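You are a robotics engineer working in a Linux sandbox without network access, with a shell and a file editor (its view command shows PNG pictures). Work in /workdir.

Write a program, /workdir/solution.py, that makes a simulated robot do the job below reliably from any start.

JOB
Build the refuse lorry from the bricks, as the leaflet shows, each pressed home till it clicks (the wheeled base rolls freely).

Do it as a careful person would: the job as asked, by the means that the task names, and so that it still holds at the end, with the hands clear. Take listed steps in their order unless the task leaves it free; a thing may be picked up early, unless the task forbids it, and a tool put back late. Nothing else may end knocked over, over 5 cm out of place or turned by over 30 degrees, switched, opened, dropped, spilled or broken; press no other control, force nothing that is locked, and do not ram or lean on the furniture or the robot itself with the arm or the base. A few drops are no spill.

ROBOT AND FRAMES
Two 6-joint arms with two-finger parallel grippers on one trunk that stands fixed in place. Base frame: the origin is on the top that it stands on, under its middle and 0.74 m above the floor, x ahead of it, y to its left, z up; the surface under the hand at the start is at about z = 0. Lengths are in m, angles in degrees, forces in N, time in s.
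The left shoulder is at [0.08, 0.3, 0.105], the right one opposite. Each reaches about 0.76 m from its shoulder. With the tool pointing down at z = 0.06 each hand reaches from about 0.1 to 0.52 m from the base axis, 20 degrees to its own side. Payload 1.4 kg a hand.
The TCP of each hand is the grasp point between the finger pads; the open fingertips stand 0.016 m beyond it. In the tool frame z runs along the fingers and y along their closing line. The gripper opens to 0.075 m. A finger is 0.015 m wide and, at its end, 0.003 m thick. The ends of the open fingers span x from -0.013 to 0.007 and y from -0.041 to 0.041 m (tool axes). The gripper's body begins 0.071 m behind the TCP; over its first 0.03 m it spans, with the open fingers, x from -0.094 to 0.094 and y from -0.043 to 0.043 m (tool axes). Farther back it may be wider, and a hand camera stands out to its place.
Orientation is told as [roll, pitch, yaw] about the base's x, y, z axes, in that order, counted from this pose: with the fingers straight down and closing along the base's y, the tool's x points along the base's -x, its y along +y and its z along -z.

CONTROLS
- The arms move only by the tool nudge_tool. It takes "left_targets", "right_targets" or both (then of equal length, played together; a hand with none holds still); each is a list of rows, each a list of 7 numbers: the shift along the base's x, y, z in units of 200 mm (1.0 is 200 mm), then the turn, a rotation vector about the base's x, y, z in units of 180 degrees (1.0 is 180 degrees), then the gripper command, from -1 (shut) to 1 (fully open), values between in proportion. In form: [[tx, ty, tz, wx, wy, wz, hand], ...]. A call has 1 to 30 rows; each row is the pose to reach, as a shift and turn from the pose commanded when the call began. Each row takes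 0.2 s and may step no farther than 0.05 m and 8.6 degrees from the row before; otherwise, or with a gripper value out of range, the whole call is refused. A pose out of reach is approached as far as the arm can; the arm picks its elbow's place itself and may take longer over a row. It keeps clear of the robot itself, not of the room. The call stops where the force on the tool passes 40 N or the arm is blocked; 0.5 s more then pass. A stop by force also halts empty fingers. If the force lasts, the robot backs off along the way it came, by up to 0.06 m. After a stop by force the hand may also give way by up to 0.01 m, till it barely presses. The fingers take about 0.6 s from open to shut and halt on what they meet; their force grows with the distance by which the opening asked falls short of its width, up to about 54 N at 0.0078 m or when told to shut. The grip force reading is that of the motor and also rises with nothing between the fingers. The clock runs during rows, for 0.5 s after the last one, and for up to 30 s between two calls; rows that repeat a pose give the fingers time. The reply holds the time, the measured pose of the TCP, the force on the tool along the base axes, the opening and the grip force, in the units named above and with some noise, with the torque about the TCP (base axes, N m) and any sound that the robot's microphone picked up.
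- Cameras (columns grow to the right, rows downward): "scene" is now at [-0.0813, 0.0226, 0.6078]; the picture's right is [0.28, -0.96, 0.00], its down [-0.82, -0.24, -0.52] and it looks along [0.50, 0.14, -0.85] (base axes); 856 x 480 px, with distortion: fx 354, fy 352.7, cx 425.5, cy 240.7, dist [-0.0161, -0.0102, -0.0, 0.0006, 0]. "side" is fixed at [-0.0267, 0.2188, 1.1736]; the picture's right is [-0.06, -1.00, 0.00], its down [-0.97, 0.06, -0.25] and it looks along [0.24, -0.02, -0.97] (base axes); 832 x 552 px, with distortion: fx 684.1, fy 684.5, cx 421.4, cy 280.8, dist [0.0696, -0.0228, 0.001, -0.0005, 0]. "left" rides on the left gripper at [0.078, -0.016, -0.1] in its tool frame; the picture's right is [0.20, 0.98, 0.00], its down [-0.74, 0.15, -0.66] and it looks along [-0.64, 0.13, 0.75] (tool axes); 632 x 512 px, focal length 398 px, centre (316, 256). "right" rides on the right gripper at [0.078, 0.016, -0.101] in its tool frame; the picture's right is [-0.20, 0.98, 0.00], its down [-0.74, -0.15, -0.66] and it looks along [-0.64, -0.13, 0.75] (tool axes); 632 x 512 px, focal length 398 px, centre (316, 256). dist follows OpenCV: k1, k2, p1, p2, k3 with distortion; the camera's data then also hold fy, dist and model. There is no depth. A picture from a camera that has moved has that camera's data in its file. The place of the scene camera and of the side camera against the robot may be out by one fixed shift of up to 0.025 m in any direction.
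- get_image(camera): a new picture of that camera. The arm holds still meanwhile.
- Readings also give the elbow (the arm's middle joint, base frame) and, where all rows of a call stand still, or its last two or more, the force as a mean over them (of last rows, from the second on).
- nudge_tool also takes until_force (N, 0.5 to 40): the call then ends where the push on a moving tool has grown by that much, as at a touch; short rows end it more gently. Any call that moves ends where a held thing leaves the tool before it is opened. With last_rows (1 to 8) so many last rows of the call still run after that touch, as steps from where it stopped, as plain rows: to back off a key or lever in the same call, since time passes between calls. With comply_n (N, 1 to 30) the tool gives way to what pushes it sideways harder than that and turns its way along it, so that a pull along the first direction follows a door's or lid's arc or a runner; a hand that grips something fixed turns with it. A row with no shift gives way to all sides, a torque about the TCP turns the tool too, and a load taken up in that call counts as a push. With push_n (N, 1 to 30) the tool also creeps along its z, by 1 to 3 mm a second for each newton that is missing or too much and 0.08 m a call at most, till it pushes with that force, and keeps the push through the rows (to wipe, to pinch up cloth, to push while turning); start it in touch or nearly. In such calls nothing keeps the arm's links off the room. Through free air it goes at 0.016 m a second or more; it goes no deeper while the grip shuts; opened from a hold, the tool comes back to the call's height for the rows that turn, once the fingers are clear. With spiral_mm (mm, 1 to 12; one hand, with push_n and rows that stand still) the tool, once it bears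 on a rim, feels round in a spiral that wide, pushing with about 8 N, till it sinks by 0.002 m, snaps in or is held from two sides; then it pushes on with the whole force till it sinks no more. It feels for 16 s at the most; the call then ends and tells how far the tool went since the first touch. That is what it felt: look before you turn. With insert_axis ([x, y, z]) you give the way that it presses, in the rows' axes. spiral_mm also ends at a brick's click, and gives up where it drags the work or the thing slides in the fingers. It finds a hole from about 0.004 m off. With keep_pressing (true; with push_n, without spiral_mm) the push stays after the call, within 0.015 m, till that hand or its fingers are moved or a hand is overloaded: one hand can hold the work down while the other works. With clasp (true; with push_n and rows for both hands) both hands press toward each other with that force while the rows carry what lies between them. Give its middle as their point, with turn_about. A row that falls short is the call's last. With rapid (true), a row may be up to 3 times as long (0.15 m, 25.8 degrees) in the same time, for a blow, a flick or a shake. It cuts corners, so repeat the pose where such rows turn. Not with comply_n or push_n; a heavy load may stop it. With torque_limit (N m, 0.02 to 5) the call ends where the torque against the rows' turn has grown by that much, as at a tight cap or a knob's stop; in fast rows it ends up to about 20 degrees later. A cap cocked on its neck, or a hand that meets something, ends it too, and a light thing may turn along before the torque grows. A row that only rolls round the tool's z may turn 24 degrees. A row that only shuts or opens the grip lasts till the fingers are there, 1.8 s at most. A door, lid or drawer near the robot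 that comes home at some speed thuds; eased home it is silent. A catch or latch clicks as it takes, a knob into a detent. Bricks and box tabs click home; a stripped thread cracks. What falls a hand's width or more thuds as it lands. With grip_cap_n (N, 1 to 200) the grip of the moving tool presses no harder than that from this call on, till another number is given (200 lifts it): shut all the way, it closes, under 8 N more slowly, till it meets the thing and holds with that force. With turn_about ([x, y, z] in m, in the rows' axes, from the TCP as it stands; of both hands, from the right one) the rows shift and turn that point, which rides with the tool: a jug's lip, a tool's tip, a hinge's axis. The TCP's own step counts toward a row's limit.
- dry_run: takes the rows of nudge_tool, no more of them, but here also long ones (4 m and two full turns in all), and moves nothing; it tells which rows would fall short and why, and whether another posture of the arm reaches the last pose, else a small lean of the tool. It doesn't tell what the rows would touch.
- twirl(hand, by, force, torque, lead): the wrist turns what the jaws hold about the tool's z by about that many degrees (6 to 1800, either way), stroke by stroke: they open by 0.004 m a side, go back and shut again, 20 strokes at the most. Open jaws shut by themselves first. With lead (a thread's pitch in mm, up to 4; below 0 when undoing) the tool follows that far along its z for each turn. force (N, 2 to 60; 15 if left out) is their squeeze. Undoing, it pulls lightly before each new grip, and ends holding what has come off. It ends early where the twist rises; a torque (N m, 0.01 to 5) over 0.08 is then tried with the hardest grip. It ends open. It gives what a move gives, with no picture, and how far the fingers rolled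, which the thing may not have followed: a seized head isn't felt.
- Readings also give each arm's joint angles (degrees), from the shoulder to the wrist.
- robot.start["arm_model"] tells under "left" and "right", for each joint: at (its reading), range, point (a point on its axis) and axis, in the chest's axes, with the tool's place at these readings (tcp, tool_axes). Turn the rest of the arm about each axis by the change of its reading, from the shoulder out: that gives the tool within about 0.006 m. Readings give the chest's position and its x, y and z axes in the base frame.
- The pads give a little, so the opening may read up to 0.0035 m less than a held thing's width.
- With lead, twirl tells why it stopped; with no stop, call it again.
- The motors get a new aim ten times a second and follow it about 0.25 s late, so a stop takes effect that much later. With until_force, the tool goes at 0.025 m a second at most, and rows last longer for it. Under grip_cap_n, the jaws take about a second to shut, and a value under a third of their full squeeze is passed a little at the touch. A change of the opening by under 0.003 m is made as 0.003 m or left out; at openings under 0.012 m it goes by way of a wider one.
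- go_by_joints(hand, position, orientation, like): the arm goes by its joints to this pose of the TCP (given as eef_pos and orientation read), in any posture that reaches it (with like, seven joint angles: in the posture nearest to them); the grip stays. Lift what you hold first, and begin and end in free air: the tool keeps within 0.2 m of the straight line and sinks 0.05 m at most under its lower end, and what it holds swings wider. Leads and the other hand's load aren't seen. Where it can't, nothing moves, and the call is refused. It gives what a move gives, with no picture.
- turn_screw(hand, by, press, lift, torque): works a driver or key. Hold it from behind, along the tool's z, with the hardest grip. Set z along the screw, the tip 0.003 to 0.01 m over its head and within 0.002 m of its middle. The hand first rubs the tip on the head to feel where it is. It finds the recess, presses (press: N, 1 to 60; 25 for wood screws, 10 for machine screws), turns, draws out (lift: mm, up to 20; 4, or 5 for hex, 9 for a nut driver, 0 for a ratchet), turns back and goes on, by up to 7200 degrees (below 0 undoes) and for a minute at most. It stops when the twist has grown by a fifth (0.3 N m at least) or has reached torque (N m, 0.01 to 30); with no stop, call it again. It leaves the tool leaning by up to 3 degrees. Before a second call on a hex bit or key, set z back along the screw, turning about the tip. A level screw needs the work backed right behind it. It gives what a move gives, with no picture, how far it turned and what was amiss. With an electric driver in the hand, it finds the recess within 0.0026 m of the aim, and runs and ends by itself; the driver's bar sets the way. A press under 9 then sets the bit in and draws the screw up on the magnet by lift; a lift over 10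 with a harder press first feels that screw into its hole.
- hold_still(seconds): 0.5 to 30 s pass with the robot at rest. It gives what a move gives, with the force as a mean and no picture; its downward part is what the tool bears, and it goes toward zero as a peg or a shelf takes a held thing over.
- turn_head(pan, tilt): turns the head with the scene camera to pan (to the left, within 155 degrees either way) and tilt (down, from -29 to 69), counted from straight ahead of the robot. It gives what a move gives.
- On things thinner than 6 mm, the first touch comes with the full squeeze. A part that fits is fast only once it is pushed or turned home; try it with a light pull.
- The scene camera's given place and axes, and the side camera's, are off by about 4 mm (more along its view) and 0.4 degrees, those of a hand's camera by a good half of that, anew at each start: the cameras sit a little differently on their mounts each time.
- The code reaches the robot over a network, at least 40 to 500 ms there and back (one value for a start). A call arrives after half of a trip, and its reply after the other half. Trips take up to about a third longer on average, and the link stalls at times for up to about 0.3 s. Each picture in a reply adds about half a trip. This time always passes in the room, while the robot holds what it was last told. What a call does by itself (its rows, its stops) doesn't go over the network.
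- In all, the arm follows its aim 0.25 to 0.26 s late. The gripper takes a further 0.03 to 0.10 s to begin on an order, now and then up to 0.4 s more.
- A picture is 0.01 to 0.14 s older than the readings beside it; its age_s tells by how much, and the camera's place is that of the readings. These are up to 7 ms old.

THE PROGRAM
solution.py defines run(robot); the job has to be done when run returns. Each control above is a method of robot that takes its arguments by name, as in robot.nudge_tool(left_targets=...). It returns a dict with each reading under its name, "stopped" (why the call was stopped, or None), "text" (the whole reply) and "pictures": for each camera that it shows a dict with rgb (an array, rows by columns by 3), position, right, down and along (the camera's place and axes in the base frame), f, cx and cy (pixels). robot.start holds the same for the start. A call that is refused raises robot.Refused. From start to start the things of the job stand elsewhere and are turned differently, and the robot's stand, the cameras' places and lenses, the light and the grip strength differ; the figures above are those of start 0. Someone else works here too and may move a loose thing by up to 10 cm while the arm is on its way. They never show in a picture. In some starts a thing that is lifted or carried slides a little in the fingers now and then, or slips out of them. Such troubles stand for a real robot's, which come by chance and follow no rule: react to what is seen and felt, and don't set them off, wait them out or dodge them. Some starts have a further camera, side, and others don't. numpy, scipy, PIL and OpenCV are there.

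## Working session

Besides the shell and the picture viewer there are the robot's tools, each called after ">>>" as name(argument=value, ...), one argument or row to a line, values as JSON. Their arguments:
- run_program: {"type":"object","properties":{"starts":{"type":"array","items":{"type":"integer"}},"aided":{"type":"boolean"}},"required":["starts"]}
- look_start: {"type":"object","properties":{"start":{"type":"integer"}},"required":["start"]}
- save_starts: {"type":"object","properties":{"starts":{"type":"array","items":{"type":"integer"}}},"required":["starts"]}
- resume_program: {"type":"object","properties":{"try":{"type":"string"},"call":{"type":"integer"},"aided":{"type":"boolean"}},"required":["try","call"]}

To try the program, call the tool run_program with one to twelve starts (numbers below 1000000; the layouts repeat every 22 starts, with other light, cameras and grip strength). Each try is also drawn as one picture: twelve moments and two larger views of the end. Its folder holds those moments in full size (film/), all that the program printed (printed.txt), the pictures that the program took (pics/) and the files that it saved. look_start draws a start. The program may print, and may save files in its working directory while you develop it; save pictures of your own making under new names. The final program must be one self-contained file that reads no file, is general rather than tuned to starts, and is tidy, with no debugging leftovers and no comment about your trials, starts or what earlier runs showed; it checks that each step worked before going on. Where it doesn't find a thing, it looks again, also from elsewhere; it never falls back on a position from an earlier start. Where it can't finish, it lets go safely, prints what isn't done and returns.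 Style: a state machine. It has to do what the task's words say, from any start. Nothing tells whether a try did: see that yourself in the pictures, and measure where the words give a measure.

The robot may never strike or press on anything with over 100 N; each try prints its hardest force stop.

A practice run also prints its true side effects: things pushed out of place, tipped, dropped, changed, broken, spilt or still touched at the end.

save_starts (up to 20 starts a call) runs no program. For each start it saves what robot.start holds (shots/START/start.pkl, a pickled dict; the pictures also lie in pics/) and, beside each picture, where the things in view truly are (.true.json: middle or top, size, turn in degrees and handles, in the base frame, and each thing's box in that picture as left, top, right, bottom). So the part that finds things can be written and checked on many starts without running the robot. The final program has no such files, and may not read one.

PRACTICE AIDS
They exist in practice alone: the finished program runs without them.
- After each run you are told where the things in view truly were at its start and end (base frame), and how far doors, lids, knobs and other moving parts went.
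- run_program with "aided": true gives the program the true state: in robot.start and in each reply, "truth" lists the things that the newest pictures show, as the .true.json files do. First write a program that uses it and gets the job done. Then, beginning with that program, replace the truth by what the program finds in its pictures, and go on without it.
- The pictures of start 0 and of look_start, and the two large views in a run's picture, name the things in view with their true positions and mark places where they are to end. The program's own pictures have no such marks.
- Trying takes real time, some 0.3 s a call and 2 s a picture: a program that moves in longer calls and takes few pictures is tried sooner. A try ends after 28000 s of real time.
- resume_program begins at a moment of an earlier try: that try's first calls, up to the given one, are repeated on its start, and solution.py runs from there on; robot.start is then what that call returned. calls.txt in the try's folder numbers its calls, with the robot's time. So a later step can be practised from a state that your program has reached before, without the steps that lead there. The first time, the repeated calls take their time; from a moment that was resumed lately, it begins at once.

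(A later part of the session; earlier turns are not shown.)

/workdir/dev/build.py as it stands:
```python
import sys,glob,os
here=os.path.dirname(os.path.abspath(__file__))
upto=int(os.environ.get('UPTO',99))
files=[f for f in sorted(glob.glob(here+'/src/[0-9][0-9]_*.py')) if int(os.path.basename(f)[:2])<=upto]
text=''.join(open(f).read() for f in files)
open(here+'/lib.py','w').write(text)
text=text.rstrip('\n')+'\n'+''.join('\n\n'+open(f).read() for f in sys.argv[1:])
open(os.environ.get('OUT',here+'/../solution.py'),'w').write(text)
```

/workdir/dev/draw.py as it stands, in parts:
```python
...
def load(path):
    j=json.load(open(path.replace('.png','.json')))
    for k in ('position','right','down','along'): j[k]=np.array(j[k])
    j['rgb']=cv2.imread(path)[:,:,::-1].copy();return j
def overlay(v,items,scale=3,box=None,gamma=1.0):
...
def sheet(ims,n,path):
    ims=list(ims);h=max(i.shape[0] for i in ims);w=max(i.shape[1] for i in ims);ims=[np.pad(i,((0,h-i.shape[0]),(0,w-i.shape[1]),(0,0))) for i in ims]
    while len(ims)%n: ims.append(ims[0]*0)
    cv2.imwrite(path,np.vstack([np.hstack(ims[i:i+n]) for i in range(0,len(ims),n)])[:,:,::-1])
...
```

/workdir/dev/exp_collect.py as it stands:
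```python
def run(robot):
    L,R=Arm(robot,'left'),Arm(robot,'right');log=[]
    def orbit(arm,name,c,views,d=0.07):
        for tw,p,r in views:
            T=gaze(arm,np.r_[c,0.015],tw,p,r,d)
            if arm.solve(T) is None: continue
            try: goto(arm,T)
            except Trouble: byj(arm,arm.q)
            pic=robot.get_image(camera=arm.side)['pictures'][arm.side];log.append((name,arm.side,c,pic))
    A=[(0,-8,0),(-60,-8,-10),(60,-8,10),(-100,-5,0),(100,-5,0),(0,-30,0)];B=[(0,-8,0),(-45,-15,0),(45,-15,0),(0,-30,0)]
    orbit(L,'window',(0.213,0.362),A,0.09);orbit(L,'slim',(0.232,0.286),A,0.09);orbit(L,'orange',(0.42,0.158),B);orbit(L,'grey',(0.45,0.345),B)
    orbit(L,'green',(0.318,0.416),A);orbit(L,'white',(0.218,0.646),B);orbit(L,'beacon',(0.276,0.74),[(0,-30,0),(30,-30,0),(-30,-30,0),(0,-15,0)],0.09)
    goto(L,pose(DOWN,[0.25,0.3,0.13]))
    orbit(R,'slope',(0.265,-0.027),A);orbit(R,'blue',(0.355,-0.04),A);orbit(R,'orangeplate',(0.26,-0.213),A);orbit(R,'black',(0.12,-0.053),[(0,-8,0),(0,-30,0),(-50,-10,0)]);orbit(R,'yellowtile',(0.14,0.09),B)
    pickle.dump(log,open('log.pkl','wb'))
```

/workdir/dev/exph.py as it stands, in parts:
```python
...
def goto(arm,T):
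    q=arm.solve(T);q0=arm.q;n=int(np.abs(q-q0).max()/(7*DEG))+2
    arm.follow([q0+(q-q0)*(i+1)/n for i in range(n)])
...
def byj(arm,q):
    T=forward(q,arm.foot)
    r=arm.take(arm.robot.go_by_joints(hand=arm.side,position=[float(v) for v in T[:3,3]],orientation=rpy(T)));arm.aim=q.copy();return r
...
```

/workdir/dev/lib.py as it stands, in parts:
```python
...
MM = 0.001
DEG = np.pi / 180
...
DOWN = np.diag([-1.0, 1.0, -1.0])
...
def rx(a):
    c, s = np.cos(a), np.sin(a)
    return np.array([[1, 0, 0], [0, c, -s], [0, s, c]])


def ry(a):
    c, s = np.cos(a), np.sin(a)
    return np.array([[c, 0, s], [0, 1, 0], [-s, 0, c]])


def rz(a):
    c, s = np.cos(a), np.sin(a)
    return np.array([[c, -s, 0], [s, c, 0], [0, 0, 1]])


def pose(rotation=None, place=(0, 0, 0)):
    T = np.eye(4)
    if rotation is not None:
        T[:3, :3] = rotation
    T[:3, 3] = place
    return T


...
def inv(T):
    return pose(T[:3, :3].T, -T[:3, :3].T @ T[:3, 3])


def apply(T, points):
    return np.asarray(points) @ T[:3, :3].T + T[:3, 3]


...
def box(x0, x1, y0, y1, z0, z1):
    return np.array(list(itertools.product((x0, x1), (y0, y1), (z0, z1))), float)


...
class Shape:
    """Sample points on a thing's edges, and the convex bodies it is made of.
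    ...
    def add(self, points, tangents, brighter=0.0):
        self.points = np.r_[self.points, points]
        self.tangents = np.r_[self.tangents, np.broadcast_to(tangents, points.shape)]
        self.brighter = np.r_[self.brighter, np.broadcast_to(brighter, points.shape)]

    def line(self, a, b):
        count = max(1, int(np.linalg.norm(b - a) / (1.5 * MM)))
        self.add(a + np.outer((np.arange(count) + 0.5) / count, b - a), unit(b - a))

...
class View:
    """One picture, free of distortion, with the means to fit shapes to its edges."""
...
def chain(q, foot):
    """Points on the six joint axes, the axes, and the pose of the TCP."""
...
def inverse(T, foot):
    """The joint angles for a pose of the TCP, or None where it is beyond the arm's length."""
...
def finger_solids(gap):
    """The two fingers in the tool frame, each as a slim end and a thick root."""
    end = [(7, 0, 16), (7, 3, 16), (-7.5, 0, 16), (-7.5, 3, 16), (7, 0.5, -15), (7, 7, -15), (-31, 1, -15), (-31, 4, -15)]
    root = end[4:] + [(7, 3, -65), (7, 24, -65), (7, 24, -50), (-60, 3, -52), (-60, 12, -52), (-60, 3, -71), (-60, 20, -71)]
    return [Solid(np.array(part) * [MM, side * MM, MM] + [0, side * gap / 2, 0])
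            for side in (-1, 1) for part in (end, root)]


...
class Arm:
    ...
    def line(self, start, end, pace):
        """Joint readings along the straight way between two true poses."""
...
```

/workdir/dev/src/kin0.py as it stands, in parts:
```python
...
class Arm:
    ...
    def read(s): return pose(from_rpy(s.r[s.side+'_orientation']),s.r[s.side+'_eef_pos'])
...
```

```bash
cd /workdir && cat > /tmp/a4.py <<'E'
import sys,re;sys.path.insert(0,'dev');from draw import *
L=pickle.load(open('runs/021_start9/log.pkl','rb'));foot=np.array([0.06,0.3,0.105])
hand=np.vstack([s.corners for s in finger_solids(0.075)]+[box(-.094,.094,-.043,.043,-.101,-.071)])
out=[]
for tag,Ts,t in L:
    m=re.search(r'\(row (\d+): ([^;]*);',t)
    if not m: out.append((tag,None,t[:60],Ts[-1]));continue
    out.append((tag,int(m[1])-1,m[2],Ts[int(m[1])-1]))
pickle.dump(out,open('/tmp/self.pkl','wb'))
from collections import Counter
print(Counter((o[0],o[2]) for o in out))
for tag,k,why,T in sorted(out,key=lambda o:(o[0],round(o[3][2,3],2))):
    q=inverse(T,foot)
    if tag=='in' and (k is None or np.random.rand()<0.55): continue
    if tag=='swing' and np.random.rand()<0.5: continue
    cam=apply(T,[0.078,-0.016,-0.1]);back=apply(T,[-0.094,0,-0.085])
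    print(tag,k,why[:22] if k is not None else '', 'r %.3f z %.2f'%(np.hypot(*(T[:2,3]-foot[:2])),T[2,3]),None if q is None else (q/DEG).round(0),'cam r %.3f z %.3f'%(np.hypot(*(cam-foot)[:2]),cam[2]), ('pole %.3f %.3f %.3f'%tuple(np.hypot(*(p[:2]-[-0.05,0])) for p in (T[:3,3],cam,back))) if tag=='swing' else '')
E
python3 /tmp/a4.py
```

```text
Counter({('in', "the arm would meet the robot's body"): 99, ('swing', "the arm would meet the robot's body"): 47, ('in', 'joint 4 at its end (1 is at the shoulder)'): 31, ('back', 'every row is in reach'): 10, ('swing', 'joint 6 at its end (1 is at the shoulder)'): 3, ('down', 'every row is in reach'): 3})
back None  r 0.216 z 0.10 [136.  -2.  22. -20.  -0.   0.] cam r 0.139 z 0.200 
back None  r 0.216 z 0.10 [136.  -2.  23. -20.  -0.   0.] cam r 0.139 z 0.200 
back None  r 0.158 z 0.10 [136. -15.  33. -18.  -0.   0.] cam r 0.082 z 0.200 
back None  r 0.208 z 0.10 [136.  -4.  24. -20.  -0.   0.] cam r 0.131 z 0.200 
back None  r 0.224 z 0.10 [136.  -1.  21. -20.  -0.   0.] cam r 0.146 z 0.200 
back None  r 0.230 z 0.10 [136.   1.  20. -20.  -0.   0.] cam r 0.152 z 0.200 
back None  r 0.209 z 0.10 [136.  -4.  24. -20.  -0.   0.] cam r 0.132 z 0.200 
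back None  r 0.163 z 0.10 [136. -14.  33. -18.  -0.   0.] cam r 0.087 z 0.200 
back None  r 0.158 z 0.10 [136. -15.  33. -18.  -0.   0.] cam r 0.082 z 0.200 
back None  r 0.182 z 0.10 [136. -10.  29. -19.  -0.   0.] cam r 0.106 z 0.200 
down None  r 0.340 z -0.06 [  0.  35.  11. -47.  -0.   0.] cam r 0.262 z 0.044 
down None  r 0.340 z -0.06 [  0.  15.  46. -91.  -0.   0.] cam r 0.223 z -0.008 
down None  r 0.340 z -0.06 [   0.   13.   66. -129.   -0.    0.] cam r 0.214 z -0.051 
in 19 the arm would meet the r 0.108 z 0.02 [ 10. -27.  59. -32.  -0. -37.] cam r 0.068 z 0.120 
in 22 the arm would meet the r 0.084 z 0.02 [ 20.   2.  49. -19.  -7. -61.] cam r 0.125 z 0.126 
in 12 the arm would meet the r 0.164 z 0.02 [ 47. -20.  55. -44.   1. -23.] cam r 0.077 z 0.107 
in 21 the arm would meet the r 0.092 z 0.02 [ 17. -10.  53. -17.  -7. -93.] cam r 0.164 z 0.106 
in 13 the arm would meet the r 0.156 z 0.02 [ 38. -11.  49. -38.  -0. -15.] cam r 0.078 z 0.120 
in 17 the arm would meet the r 0.124 z 0.02 [ 26. -31.  61. -30.  -0. -77.] cam r 0.142 z 0.120 
in 19 the arm would meet the r 0.108 z 0.02 [ 16. -15.  54. -24.   4.  75.] cam r 0.170 z 0.112 
in 19 the arm would meet the r 0.108 z 0.02 [ 54. -10.  52. -30.   1.  23.] cam r 0.088 z 0.130 
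in 18 the arm would meet the r 0.116 z 0.02 [ -3. -22.  57. -28.  -2. -68.] cam r 0.131 z 0.122 
in 16 the arm would meet the r 0.132 z 0.02 [ 54. -33.  62. -36.  -2.  58.] cam r 0.142 z 0.119 
in 21 the arm would meet the r 0.092 z 0.02 [ 43.  -3.  50. -18.   7.  79.] cam r 0.175 z 0.098 
in 18 the arm would meet the r 0.116 z 0.02 [ -3. -26.  59. -33.  -0. -45.] cam r 0.087 z 0.120 
in 20 the arm would meet the r 0.100 z 0.02 [ 19.   0.  48. -26.   1.   6.] cam r 0.073 z 0.141 
in 22 the arm would meet the r 0.084 z 0.03 [-15. -33.  60. -27.  -0.  25.] cam r 0.068 z 0.130 
in 20 the arm would meet the r 0.100 z 0.03 [-12. -30.  58. -28.  -0.  34.] cam r 0.092 z 0.130 
in 13 the arm would meet the r 0.156 z 0.03 [  6. -12.  47. -35.  -0.   1.] cam r 0.081 z 0.130 
in 19 the arm would meet the r 0.108 z 0.03 [  8. -25.  56. -31.  -0.  14.] cam r 0.057 z 0.130 
in 17 the arm would meet the r 0.124 z 0.03 [ 33.  -1.  44. -25.  -1. -11.] cam r 0.078 z 0.149 
in 18 the arm would meet the r 0.116 z 0.03 [ 36.  -6.  47. -18.  -5. -78.] cam r 0.162 z 0.128 
in 16 the arm would meet the r 0.132 z 0.03 [ 14. -34.  60. -30.  -1.  77.] cam r 0.169 z 0.132 
in 13 the arm would meet the r 0.156 z 0.03 [ 12. -13.  48. -35.  -0. -18.] cam r 0.080 z 0.130 
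in 13 the arm would meet the r 0.156 z 0.03 [  8. -12.  48. -35.  -0. -13.] cam r 0.077 z 0.130 
in 24 the arm would meet the r 0.068 z 0.03 [ -7.  -9.  53. -21.   4.  33.] cam r 0.092 z 0.140 
in 20 the arm would meet the r 0.100 z 0.06 [ 33. -12.  45. -10.  -6. -77.] cam r 0.149 z 0.157 
in 18 the arm would meet the r 0.116 z 0.06 [ 58. -27.  50. -23.  -0.  33.] cam r 0.097 z 0.160 
in 18 the arm would meet the r 0.116 z 0.06 [ 43. -12.  43. -20.  -0.  -2.] cam r 0.059 z 0.173 
in 19 the arm would meet the r 0.108 z 0.10 [ 61. -33.  44. -12.  -1.  45.] cam r 0.114 z 0.199 
in 0 joint 4 at its end (1  r 0.260 z 0.10 [ 10.  33. -11.   6.   0.   6.] cam r 0.242 z 0.224 
in 20 the arm would meet the r 0.100 z 0.10 [ 31. -33.  44. -11.  -0. -43.] cam r 0.076 z 0.200 
in 0 joint 4 at its end (1  r 0.260 z 0.10 [ -8.  38. -15.  14.   3.  41.] cam r 0.292 z 0.207 
in 20 the arm would meet the r 0.100 z 0.10 [ -1. -34.  44. -10.  -0. -48.] cam r 0.086 z 0.200 
in 22 the arm would meet the r 0.084 z 0.10 [-28. -34.  44. -10.  -0. -20.] cam r 0.027 z 0.200 
in 0 joint 4 at its end (1  r 0.260 z 0.10 [ 11.  18.   3.   3.  -3. -94.] cam r 0.311 z 0.192 
in 19 the arm would meet the r 0.108 z 0.10 [ 12. -32.  43.  -7.  -2. -72.] cam r 0.129 z 0.201 
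in 23 the arm would meet the r 0.076 z 0.10 [ 35. -25.  42.  -7.  -1. -17.] cam r 0.025 z 0.213 
in 23 the arm would meet the r 0.076 z 0.10 [ 35. -24.  42.  -7.   0.   3.] cam r 0.029 z 0.212 
in 20 the arm would meet the r 0.100 z 0.13 [-18. -35.  37.  -3.  -0.  57.] cam r 0.128 z 0.230 
in 22 the arm would meet the r 0.084 z 0.13 [-46. -34.  37.  -3.  -0. -24.] cam r 0.035 z 0.230 
in 13 joint 4 at its end (1  r 0.156 z 0.13 [ 73. -16.  28.  -2.   2.  85.] cam r 0.215 z 0.223 
in 21 the arm would meet the r 0.092 z 0.13 [ -1. -35.  37.  -4.   1. -36.] cam r 0.060 z 0.228 
in 19 joint 4 at its end (1  r 0.108 z 0.13 [ 46. -37.  38.  -1.  -0.  78.] cam r 0.157 z 0.230 
in 20 the arm would meet the r 0.100 z 0.13 [ 57. -35.  38.  -3.  -0.  58.] cam r 0.129 z 0.230 
in 0 joint 4 at its end (1  r 0.260 z 0.13 [-22.  27. -12.   9.   2.  34.] cam r 0.261 z 0.243 
in 0 joint 4 at its end (1  r 0.260 z 0.13 [-18.  23.  -8.   4.   1.  15.] cam r 0.228 z 0.247 
in 0 joint 4 at its end (1  r 0.260 z 0.13 [-33.  30. -15.  11.  -0.  -0.] cam r 0.234 z 0.254 
in 0 joint 4 at its end (1  r 0.260 z 0.13 [15. 22. -7. 12.  3. 84.] cam r 0.330 z 0.211 
in 20 joint 4 at its end (1  r 0.100 z 0.13 [-52. -37.  38.  -1.  -0. -69.] cam r 0.119 z 0.230 
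in 0 joint 4 at its end (1  r 0.260 z 0.13 [ 24.  37. -20.  19.   2.  31.] cam r 0.278 z 0.244 
in 0 joint 4 at its end (1  r 0.260 z 0.13 [ 35.  31. -15.  18.   4.  66.] cam r 0.318 z 0.218 
in 24 the arm would meet the r 0.068 z 0.13 [ 16. -37.  38.  -2.   0.  -3.] cam r 0.016 z 0.229 
in 23 the arm would meet the r 0.076 z 0.13 [ 17. -35.  38.  -3.  -0. -18.] cam r 0.024 z 0.230 
swing 12 the arm would meet the r 0.340 z 0.02 [-79.  23.  10. -34.  -0.  57.] cam r 0.329 z 0.120 pole 0.145 0.066 0.239
swing 11 the arm would meet the r 0.311 z 0.02 [-75.  17.  20. -36.  -0.  62.] cam r 0.309 z 0.120 pole 0.151 0.071 0.244
swing 15 the arm would meet the r 0.349 z 0.02 [-91.  30.   1. -31.  -0.  11.] cam r 0.278 z 0.120 pole 0.106 0.070 0.180
swing 9 the arm would meet the r 0.275 z 0.02 [-83.  13.  25. -38.  -0. -38.] cam r 0.211 z 0.120 pole 0.172 0.223 0.131
swing 18 the arm would meet the r 0.406 z 0.02 [-101.   43.  -20.  -23.   -0.  -12.] cam r 0.326 z 0.120 pole 0.107 0.060 0.186
swing 13 the arm would meet the r 0.368 z 0.02 [-85.  33.  -4. -29.  -0.  22.] cam r 0.308 z 0.120 pole 0.143 0.076 0.227
swing 14 the arm would meet the r 0.358 z 0.02 [-90.  32.  -2. -30.  -0.  -3.] cam r 0.279 z 0.120 pole 0.124 0.101 0.184
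swing 9 the arm would meet the r 0.232 z 0.02 [-85.   3.  36. -39.  -0. -41.] cam r 0.175 z 0.120 pole 0.176 0.242 0.105
swing 12 the arm would meet the r 0.258 z 0.02 [-76.   5.  34. -39.  -0.  70.] cam r 0.272 z 0.120 pole 0.139 0.063 0.229
swing 15 the arm would meet the r 0.348 z 0.02 [-91.  29.   1. -31.  -0.  13.] cam r 0.279 z 0.120 pole 0.106 0.067 0.181
swing 10 the arm would meet the r 0.233 z 0.02 [-90.  -1.  40. -39.  -0. -73.] cam r 0.221 z 0.120 pole 0.166 0.246 0.074
swing 8 joint 6 at its end (1  r 0.378 z 0.02 [-82.  25.   8. -33.  -0. -98.] cam r 0.391 z 0.120 pole 0.218 0.290 0.131
swing 12 the arm would meet the r 0.333 z 0.06 [-92.  19.   7. -26.  -0. -61.] cam r 0.297 z 0.160 pole 0.143 0.202 0.093
swing 11 the arm would meet the r 0.248 z 0.06 [-93.  -3.  32. -29.  -0. -83.] cam r 0.249 z 0.160 pole 0.152 0.232 0.068
swing 10 the arm would meet the r 0.265 z 0.06 [-86.   7.  22. -29.  -0. -43.] cam r 0.207 z 0.160 pole 0.161 0.222 0.102
swing 12 the arm would meet the r 0.278 z 0.06 [-81.  12.  17. -28.  -0.  26.] cam r 0.225 z 0.160 pole 0.136 0.109 0.196
swing 14 the arm would meet the r 0.337 z 0.06 [-88.  25.  -1. -24.  -0.  18.] cam r 0.273 z 0.160 pole 0.116 0.075 0.190
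swing 12 the arm would meet the r 0.284 z 0.06 [-83.  14.  14. -28.  -0.  13.] cam r 0.216 z 0.160 pole 0.136 0.127 0.181
swing 16 the arm would meet the r 0.218 z 0.06 [-84.  -8.  37. -29.  -0.  72.] cam r 0.237 z 0.160 pole 0.123 0.085 0.193
swing 14 the arm would meet the r 0.243 z 0.06 [-82.   1.  29. -30.  -0.  53.] cam r 0.233 z 0.160 pole 0.124 0.087 0.193
swing 20 the arm would meet the r 0.391 z 0.06 [-109.   36.  -18.  -18.   -0.  -37.] cam r 0.324 z 0.160 pole 0.078 0.067 0.148
swing 13 the arm would meet the r 0.331 z 0.06 [-82.  21.   5. -25.  -0.  44.] cam r 0.300 z 0.160 pole 0.128 0.054 0.217
swing 12 the arm would meet the r 0.285 z 0.06 [-82.  13.  15. -28.  -0.  21.] cam r 0.225 z 0.160 pole 0.136 0.112 0.193
swing 16 the arm would meet the r 0.324 z 0.10 [-87.  11.   8. -19.  -0.  88.] cam r 0.356 z 0.200 pole 0.085 0.040 0.177
swing 11 joint 6 at its end (1  r 0.397 z 0.10 [-89.  27. -13. -14.  -0. -93.] cam r 0.402 z 0.200 pole 0.187 0.253 0.113
swing 18 the arm would meet the r 0.370 z 0.10 [-94.  26. -11. -14.  -0.  65.] cam r 0.368 z 0.200 pole 0.079 0.050 0.169
swing 13 the arm would meet the r 0.294 z 0.10 [-80.   8.  12. -20.  -0.  68.] cam r 0.301 z 0.200 pole 0.123 0.044 0.215
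swing 8 joint 6 at its end (1  r 0.258 z 0.10 [-85.  -5.  25. -20.  -0. -98.] cam r 0.277 z 0.200 pole 0.184 0.263 0.099
swing 11 the arm would meet the r 0.306 z 0.10 [-90.  12.   8. -19.  -0. -62.] cam r 0.273 z 0.200 pole 0.150 0.217 0.082
swing 13 the arm would meet the r 0.257 z 0.10 [-97.   0.  20. -20.  -0. -67.] cam r 0.235 z 0.200 pole 0.129 0.208 0.035
swing 16 the arm would meet the r 0.338 z 0.10 [-88.  16.   2. -18.  -0.  80.] cam r 0.359 z 0.200 pole 0.089 0.042 0.181
```

```bash
cd /workdir && cat > /tmp/b.py <<'E'
import sys;sys.path.insert(0,'dev');from draw import *
ims=[]
for s,camn,side in [(9,'scene','left'),(9,'scene','right'),(0,'side','right'),(12,'scene','right'),(0,'side','left'),(1,'side','left')]:
    st=pickle.load(open(f'shots/{s}/start.pkl','rb'))
    if camn not in st['pictures']: continue
    v=View(st['pictures'][camn]);r,p,y=np.array(st[side+'_orientation'])*DEG;T=pose(rz(y)@ry(p)@rx(r)@DOWN,st[side+'_eef_pos'])
    sh=Shape()
    for b in [box(-.094,.094,-.043,.043,-.101,-.071)]:
        for i in range(8):
            for j in (1,2,4):
                if not i&j: sh.line(b[i],b[i|j])
    for so in finger_solids(0.075): sh.add(so.corners,np.array([1.,0,0]))
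    sh.line(np.array([0,0,0.016]),np.array([0,0,-0.1]))
    v.last_row=v.height
    ims.append(overlay(v,[(sh,inv(v.camera)@T)],2.6,(520,520),0.5))
sheet(ims,3,'dev/m0.png')
E
python3 /tmp/b.py
```

```text
(no output)
```

View /workdir/dev/m0.png

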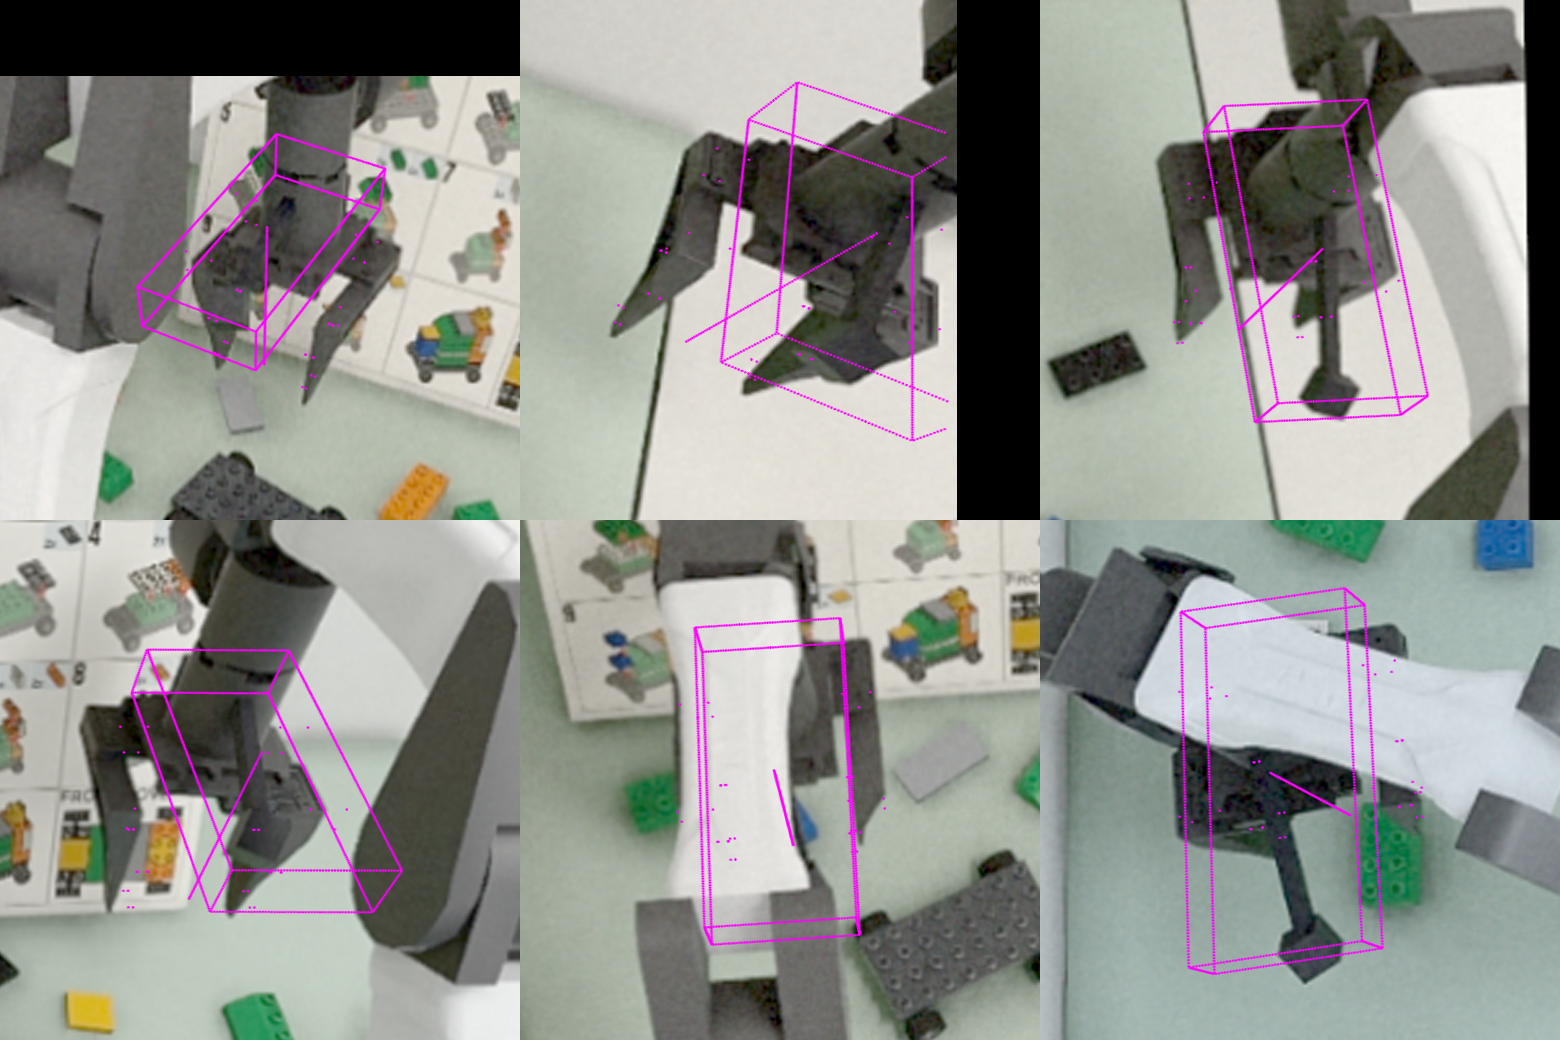

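```bash
cd /workdir && cat > /tmp/a5.py <<'E'
import sys,re;sys.path.insert(0,'dev');from draw import *
from scipy.optimize import least_squares
L=pickle.load(open('runs/021_start9/log.pkl','rb'));foot=np.array([0.06,0.3,0.105])
def balls(gap,s=-1):
    b=[(x,y,-75,22) for x in(-72,-14) for y in(-24,24)]+[(x,k*(gap/2+12),-58,17) for x in(-72,-40,-10) for k in(-1,1)]
    b+=[(-44,0,-110,32),(-44,0,-150,32),(-44,0,-180,38),(20,s*10,-100,10),(48,s*13,-100,10),(80,s*16,-103,22)]+[(-10,k*(gap/2+5),-20,17) for k in(-1,1)]+[(0,k*(gap/2+2),8,8) for k in(-1,1)]
    return np.array(b,float)*MM
B=balls(75)
def seg(P,a,b):
    t=np.clip((P-a)@(b-a)/((b-a)@(b-a)),0,1);return np.linalg.norm(P-a-t[:,None]*(b-a),axis=1)
def d(T):
    q=inverse(T,foot);pts,_,_=chain(q,foot);P=apply(T,B[:,:3]);r=B[:,3]
    f=lambda x:((x-r).min(),(x-r).argmin())
    return [f(seg(P,foot*[1,1,0],foot)),f(seg(P,pts[1],pts[2])),f(seg(P,np.array([-.05,0,0]),np.array([-.05,0,.6]))),f(seg(P,np.array([-.0,0,0]),np.array([-.0,0,.6])))]
rows=[]
for tag,Ts,t in L:
    m=re.search(r'\(row (\d+): ([^;]*);',t)
    if m and 'body' in m[2] and int(m[1])>1:
        k=int(m[1])-1;D=d(Ts[k]);q=inverse(Ts[k],foot)/DEG
        rows.append((tag,round(Ts[k][2,3],2),[(round(a*1000),int(b)) for a,b in (D[:2] if tag=='in' else D[2:])],q.round(0)))
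for r in sorted(rows,key=lambda r:(r[0],r[2][0][1],r[1]))[::2]: print(*r)
E
python3 /tmp/a5.py
```

```text
in 0.03 [(62, 7), (47, 7)] [ 29. -35.  61. -30.  -2.  87.]
in 0.02 [(54, 8), (45, 8)] [-21. -39.  64. -34.   4. -46.]
in 0.02 [(60, 8), (44, 8)] [ -3. -22.  57. -28.  -2. -68.]
in 0.02 [(59, 8), (43, 8)] [ 17. -22.  57. -27.  -3. -74.]
in 0.06 [(62, 8), (43, 8)] [-25. -30.  51. -21.  -0. -51.]
in 0.02 [(97, 9), (81, 9)] [ 72. -18.  54. -36.  -0.  49.]
in 0.02 [(68, 9), (53, 9)] [ 47. -25.  58. -33.  -0.  54.]
in 0.03 [(65, 9), (48, 9)] [ 59. -29.  58. -29.  -0.  74.]
in 0.06 [(82, 9), (63, 9)] [ 58. -27.  50. -23.  -0.  33.]
in 0.06 [(63, 9), (45, 9)] [ 35. -33.  53. -20.  -0.  29.]
in 0.02 [(73, 15), (31, 15)] [-10.  12.  44. -22.  -0.  -3.]
in 0.02 [(49, 15), (39, 15)] [ 41. -32.  61. -42.  -2.  18.]
in 0.02 [(70, 15), (55, 15)] [ 54. -10.  52. -30.   1.  23.]
in 0.02 [(51, 15), (33, 15)] [ 50. -10.  51. -30.   1.  11.]
in 0.02 [(60, 15), (32, 15)] [ 19.   0.  48. -26.   1.   6.]
in 0.03 [(57, 15), (41, 15)] [ 11. -17.  51. -34.  -0. -27.]
in 0.03 [(61, 15), (42, 15)] [  6. -12.  47. -35.  -0.   1.]
in 0.03 [(63, 15), (38, 15)] [-34.  -6.  45. -30.  -0.  -4.]
in 0.03 [(57, 15), (41, 15)] [ 52. -19.  52. -38.   1. -25.]
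in 0.03 [(53, 15), (43, 3)] [ -9. -33.  60. -27.  -0.  25.]
in 0.03 [(58, 15), (38, 15)] [  8. -12.  48. -35.  -0. -13.]
in 0.06 [(59, 15), (32, 15)] [ 49. -20.  46. -26.  -0.   2.]
in 0.06 [(70, 15), (30, 15)] [ 43. -12.  43. -20.  -0.  -2.]
in 0.02 [(45, 16), (33, 6)] [ 17. -10.  53. -17.  -7. -93.]
in 0.02 [(52, 16), (39, 8)] [ 21. -12.  54. -23.  -5. -71.]
in 0.06 [(55, 16), (38, 16)] [-49. -21.  48. -11.  -5. -90.]
in 0.1 [(54, 16), (35, 16)] [ -1. -34.  44. -10.  -0. -48.]
in 0.02 [(65, 17), (52, 9)] [ 56. -10.  52. -23.   5.  77.]
in 0.03 [(78, 17), (60, 9)] [ 63. -14.  50. -26.   3.  58.]
in 0.06 [(52, 17), (36, 9)] [ 41. -27.  50. -15.   3.  76.]
in 0.1 [(63, 17), (44, 17)] [ 61. -33.  44. -12.  -1.  45.]
in 0.1 [(64, 17), (44, 17)] [ 56. -29.  42. -10.   1.  49.]
in 0.02 [(42, 18), (47, 8)] [ 20.   2.  49. -19.  -7. -61.]
in 0.02 [(57, 18), (38, 15)] [ 19.  -3.  51. -24.  -4. -32.]
in 0.02 [(49, 18), (52, 8)] [ 42.   2.  48. -19.  -7. -64.]
in 0.06 [(53, 18), (34, 16)] [ 33. -12.  45. -10.  -6. -77.]
in 0.1 [(76, 18), (25, 15)] [-30. -32.  43. -11.  -0. -17.]
in 0.1 [(62, 18), (42, 18)] [ 38. -17.  38.  -4.  -4. -63.]
in 0.13 [(63, 18), (44, 15)] [-46. -34.  37.  -3.  -0. -24.]
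in 0.13 [(56, 18), (38, 18)] [ 34. -35.  37.  -3.  -0. -56.]
in 0.13 [(70, 18), (28, 15)] [ 38. -36.  38.  -2.  -0.  -3.]
in 0.13 [(69, 18), (27, 15)] [ 16. -37.  38.  -2.   0.  -3.]
in 0.13 [(61, 18), (35, 15)] [ 17. -35.  38.  -3.  -0. -18.]
in 0.02 [(46, 19), (43, 9)] [ 43.  -3.  50. -18.   7.  79.]
in 0.06 [(53, 19), (46, 17)] [-29.  -8.  45. -13.   4.  38.]
in 0.1 [(58, 19), (41, 19)] [ 58. -31.  44.  -8.   1.  19.]
in 0.13 [(56, 19), (38, 19)] [-18. -35.  37.  -3.  -0.  57.]
in 0.13 [(60, 19), (41, 19)] [ 18. -33.  37.  -4.  -0.  35.]
in 0.13 [(61, 19), (42, 19)] [-12. -33.  37.  -4.  -0.  34.]
in 0.13 [(58, 19), (39, 19)] [ 10. -39.  39.  -5.  -2.  49.]
swing 0.06 [(55, 1), (7, 5)] [-93.  -3.  32. -29.  -0. -83.]
swing 0.02 [(73, 4), (23, 4)] [-83.  13.  25. -38.  -0. -38.]
swing 0.02 [(72, 4), (35, 0)] [-85.   3.  36. -39.  -0. -41.]
swing 0.06 [(39, 4), (4, 4)] [-92.  19.   7. -26.  -0. -61.]
swing 0.06 [(53, 4), (4, 4)] [-87.   5.  24. -29.  -0. -13.]
swing 0.1 [(47, 4), (-2, 4)] [-90.  12.   8. -19.  -0. -62.]
swing 0.1 [(47, 4), (-3, 4)] [-90.  12.   6. -19.  -0. -62.]
swing 0.02 [(78, 6), (31, 6)] [-85.  19.  17. -36.  -0. -18.]
swing 0.02 [(71, 8), (32, 15)] [-90.  32.  -2. -30.  -0.  -3.]
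swing 0.02 [(81, 8), (31, 8)] [-83.  16.  20. -37.  -0.  -5.]
swing 0.06 [(84, 8), (34, 8)] [-81.  12.  17. -28.  -0.  26.]
swing 0.06 [(34, 8), (3, 15)] [-109.   36.  -18.  -18.   -0.  -37.]
swing 0.1 [(46, 8), (25, 14)] [-92.  23.  -8. -15.  -0.   3.]
swing 0.02 [(42, 15), (4, 15)] [-79.  23.  10. -34.  -0.  57.]
swing 0.02 [(48, 15), (9, 15)] [-91.  30.   1. -31.  -0.  11.]
swing 0.02 [(53, 15), (3, 15)] [-85.  33.  -4. -29.  -0.  22.]
swing 0.02 [(40, 15), (12, 15)] [-76.   5.  34. -39.  -0.  70.]
swing 0.06 [(42, 15), (36, 8)] [-82.  -4.  33. -29.  -0.  73.]
swing 0.06 [(48, 15), (12, 15)] [-87.  24.   0. -24.  -0.  22.]
swing 0.06 [(65, 15), (29, 8)] [-82.   1.  29. -30.  -0.  53.]
swing 0.1 [(18, 15), (23, 3)] [-87.  11.   8. -19.  -0.  88.]
swing 0.1 [(20, 15), (-11, 15)] [-80.   8.  12. -20.  -0.  68.]
swing 0.1 [(20, 15), (28, 3)] [-88.  16.   2. -18.  -0.  80.]
```

```bash
cd /workdir
python3 - <<'E'
s=open('dev/exp_collect.py').read()
s=s.replace("""            try: goto(arm,T)
            except Trouble: byj(arm,arm.q)
""","""            if np.hypot(*(T[:3,3]-arm.foot)[:2])<0.16: continue
            goto(arm,T)
""").replace("A,0.09);orbit(L,'slim'","[(0,-8,0),(0,-25,0),(-60,-30,-10),(60,-30,10),(-100,-5,0),(100,-5,0),(-100,-20,20),(100,-20,-20)],0.075);orbit(L,'slim'")
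open('dev/exp_collect.py','w').write(s)
E
python3 dev/build.py dev/exph.py dev/exp_collect.py
```

```text
(no output)
```

>>> run_program(
  starts=[9],
  aided=true,
)

```text
start 9: the program crashed; ended at 8 s after 3 calls; force stops 0; side effects: none; picture: runs/022_start9/film.png
truly, at the start (base frame, m): dark grey wheeled base middle [0.329, 0.262, 0.018], turned 81.0 degrees; green two-by-four brick middle [0.318, 0.416, 0.012], turned -102.0 degrees; green two-by-four brick middle [0.42, -0.027, 0.012], turned -99.0 degrees; black two-by-four building plate middle [0.47, -0.139, 0.005], turned -14.0 degrees; black two-by-four building plate middle [0.12, -0.053, 0.005], turned 154.0 degrees; orange two-by-four brick middle [0.42, 0.158, 0.012], turned -5.0 degrees; white two-by-four building plate middle [0.218, 0.646, 0.005], turned -152.0 degrees; white two-by-four building plate middle [0.445, 0.546, 0.005], turned -179.0 degrees; green two-by-four brick middle [0.369, 0.681, 0.012], turned 104.0 degrees; green two-by-four brick middle [0.24, 0.519, 0.012], turned -40.0 degrees; green two-by-four sloped brick middle [0.265, -0.027, 0.012], turned -60.0 degrees; green two-by-four brick middle [0.413, 0.091, 0.012], turned 43.0 degrees; orange one-by-four brick middle [0.425, 0.469, 0.012], turned -150.0 degrees; orange one-by-four brick middle [0.232, 0.286, 0.012], turned 129.0 degrees; white one-by-four window frame middle [0.213, 0.362, 0.021], turned -43.0 degrees; grey two-by-four building tile middle [0.45, 0.345, 0.003], turned -138.0 degrees
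truly, at the end (base frame, m): dark grey wheeled base middle [0.329, 0.262, 0.018], turned 81.0 degrees; green two-by-four brick middle [0.318, 0.416, 0.012], turned -102.0 degrees; green two-by-four brick middle [0.42, -0.027, 0.012], turned -99.0 degrees; black two-by-four building plate middle [0.47, -0.139, 0.005], turned -14.0 degrees; black two-by-four building plate middle [0.12, -0.053, 0.005], turned 154.0 degrees; orange two-by-four brick middle [0.42, 0.158, 0.012], turned -5.0 degrees; white two-by-four building plate middle [0.218, 0.646, 0.005], turned -152.0 degrees; white two-by-four building plate middle [0.445, 0.546, 0.005], turned -179.0 degrees; green two-by-four brick middle [0.369, 0.681, 0.012], turned 104.0 degrees; green two-by-four brick middle [0.24, 0.519, 0.012], turned -40.0 degrees; green two-by-four sloped brick middle [0.265, -0.027, 0.012], turned -60.0 degrees; green two-by-four brick middle [0.413, 0.091, 0.012], turned 43.0 degrees; orange one-by-four brick middle [0.425, 0.469, 0.012], turned -150.0 degrees; orange one-by-four brick middle [0.232, 0.286, 0.012], turned 129.0 degrees; white one-by-four window frame middle [0.213, 0.362, 0.021], turned -43.0 degrees; grey two-by-four building tile middle [0.45, 0.345, 0.003], turned -138.0 degrees
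Traceback (most recent call last):
  File "solution.py", line 744, in run
    orbit(L,'window',(0.213,0.362),[(0,-8,0),(0,-25,0),(-60,-30,-10),(60,-30,10),(-100,-5,0),(100,-5,0),(-100,-20,20),(100,-20,-20)],0.075);orbit(L,'slim',(0.232,0.286),A,0.09);orbit(L,'orange',(0.42,0.158),B);orbit(L,'grey',(0.45,0.345),B)
    ~~~~~^^^^^^^^^^^^^^^^^^^^^^^^^^^^^^^^^^^^^^^^^^^^^^^^^^^^^^^^^^^^^^^^^^^^^^^^^^^^^^^^^^^^^^^^^^^^^^^^^^^^^^^^^^^^^^^^^^^^^^^^^^^^^^^^^^
  File "solution.py", line 741, in orbit
    goto(arm,T)
    ~~~~^^^^^^^
  File "solution.py", line 683, in goto
    arm.follow([q0+(q-q0)*(i+1)/n for i in range(n)])
    ~~~~~~~~~~^^^^^^^^^^^^^^^^^^^^^^^^^^^^^^^^^^^^^^^
  File "solution.py", line 650, in follow
    return self.send(aims)
           ~~~~~~~~~^^^^^^
  File "solution.py", line 637, in send
    raise Trouble(f"the {self.side} arm was stopped: {reply['stopped']}")
<run_path>.Trouble: the left arm was stopped: None
```

```bash
cd /workdir && sed -i 's/020_/022_/' /tmp/b.py; cat > /tmp/b.py <<'E'
import sys;sys.path.insert(0,'dev');from draw import *
L=pickle.load(open('runs/022_start9/log.pkl','rb'));print([l[0] for l in L])
ims=[cv2.resize(l[3]['rgb'][60:420,120:520],None,fx=1,fy=1) for l in L if l[0] in('window','slope','beacon')]
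sheet(ims,4,'dev/m1.png')
E
python3 /tmp/b.py
```

```text
Traceback (most recent call last):
  File "/tmp/b.py", line 2, in <module>
    L=pickle.load(open('runs/022_start9/log.pkl','rb'));print([l[0] for l in L])
                  ~~~~^^^^^^^^^^^^^^^^^^^^^^^^^^^^^^^^
FileNotFoundError: [Errno 2] No such file or directory: 'runs/022_start9/log.pkl'
```

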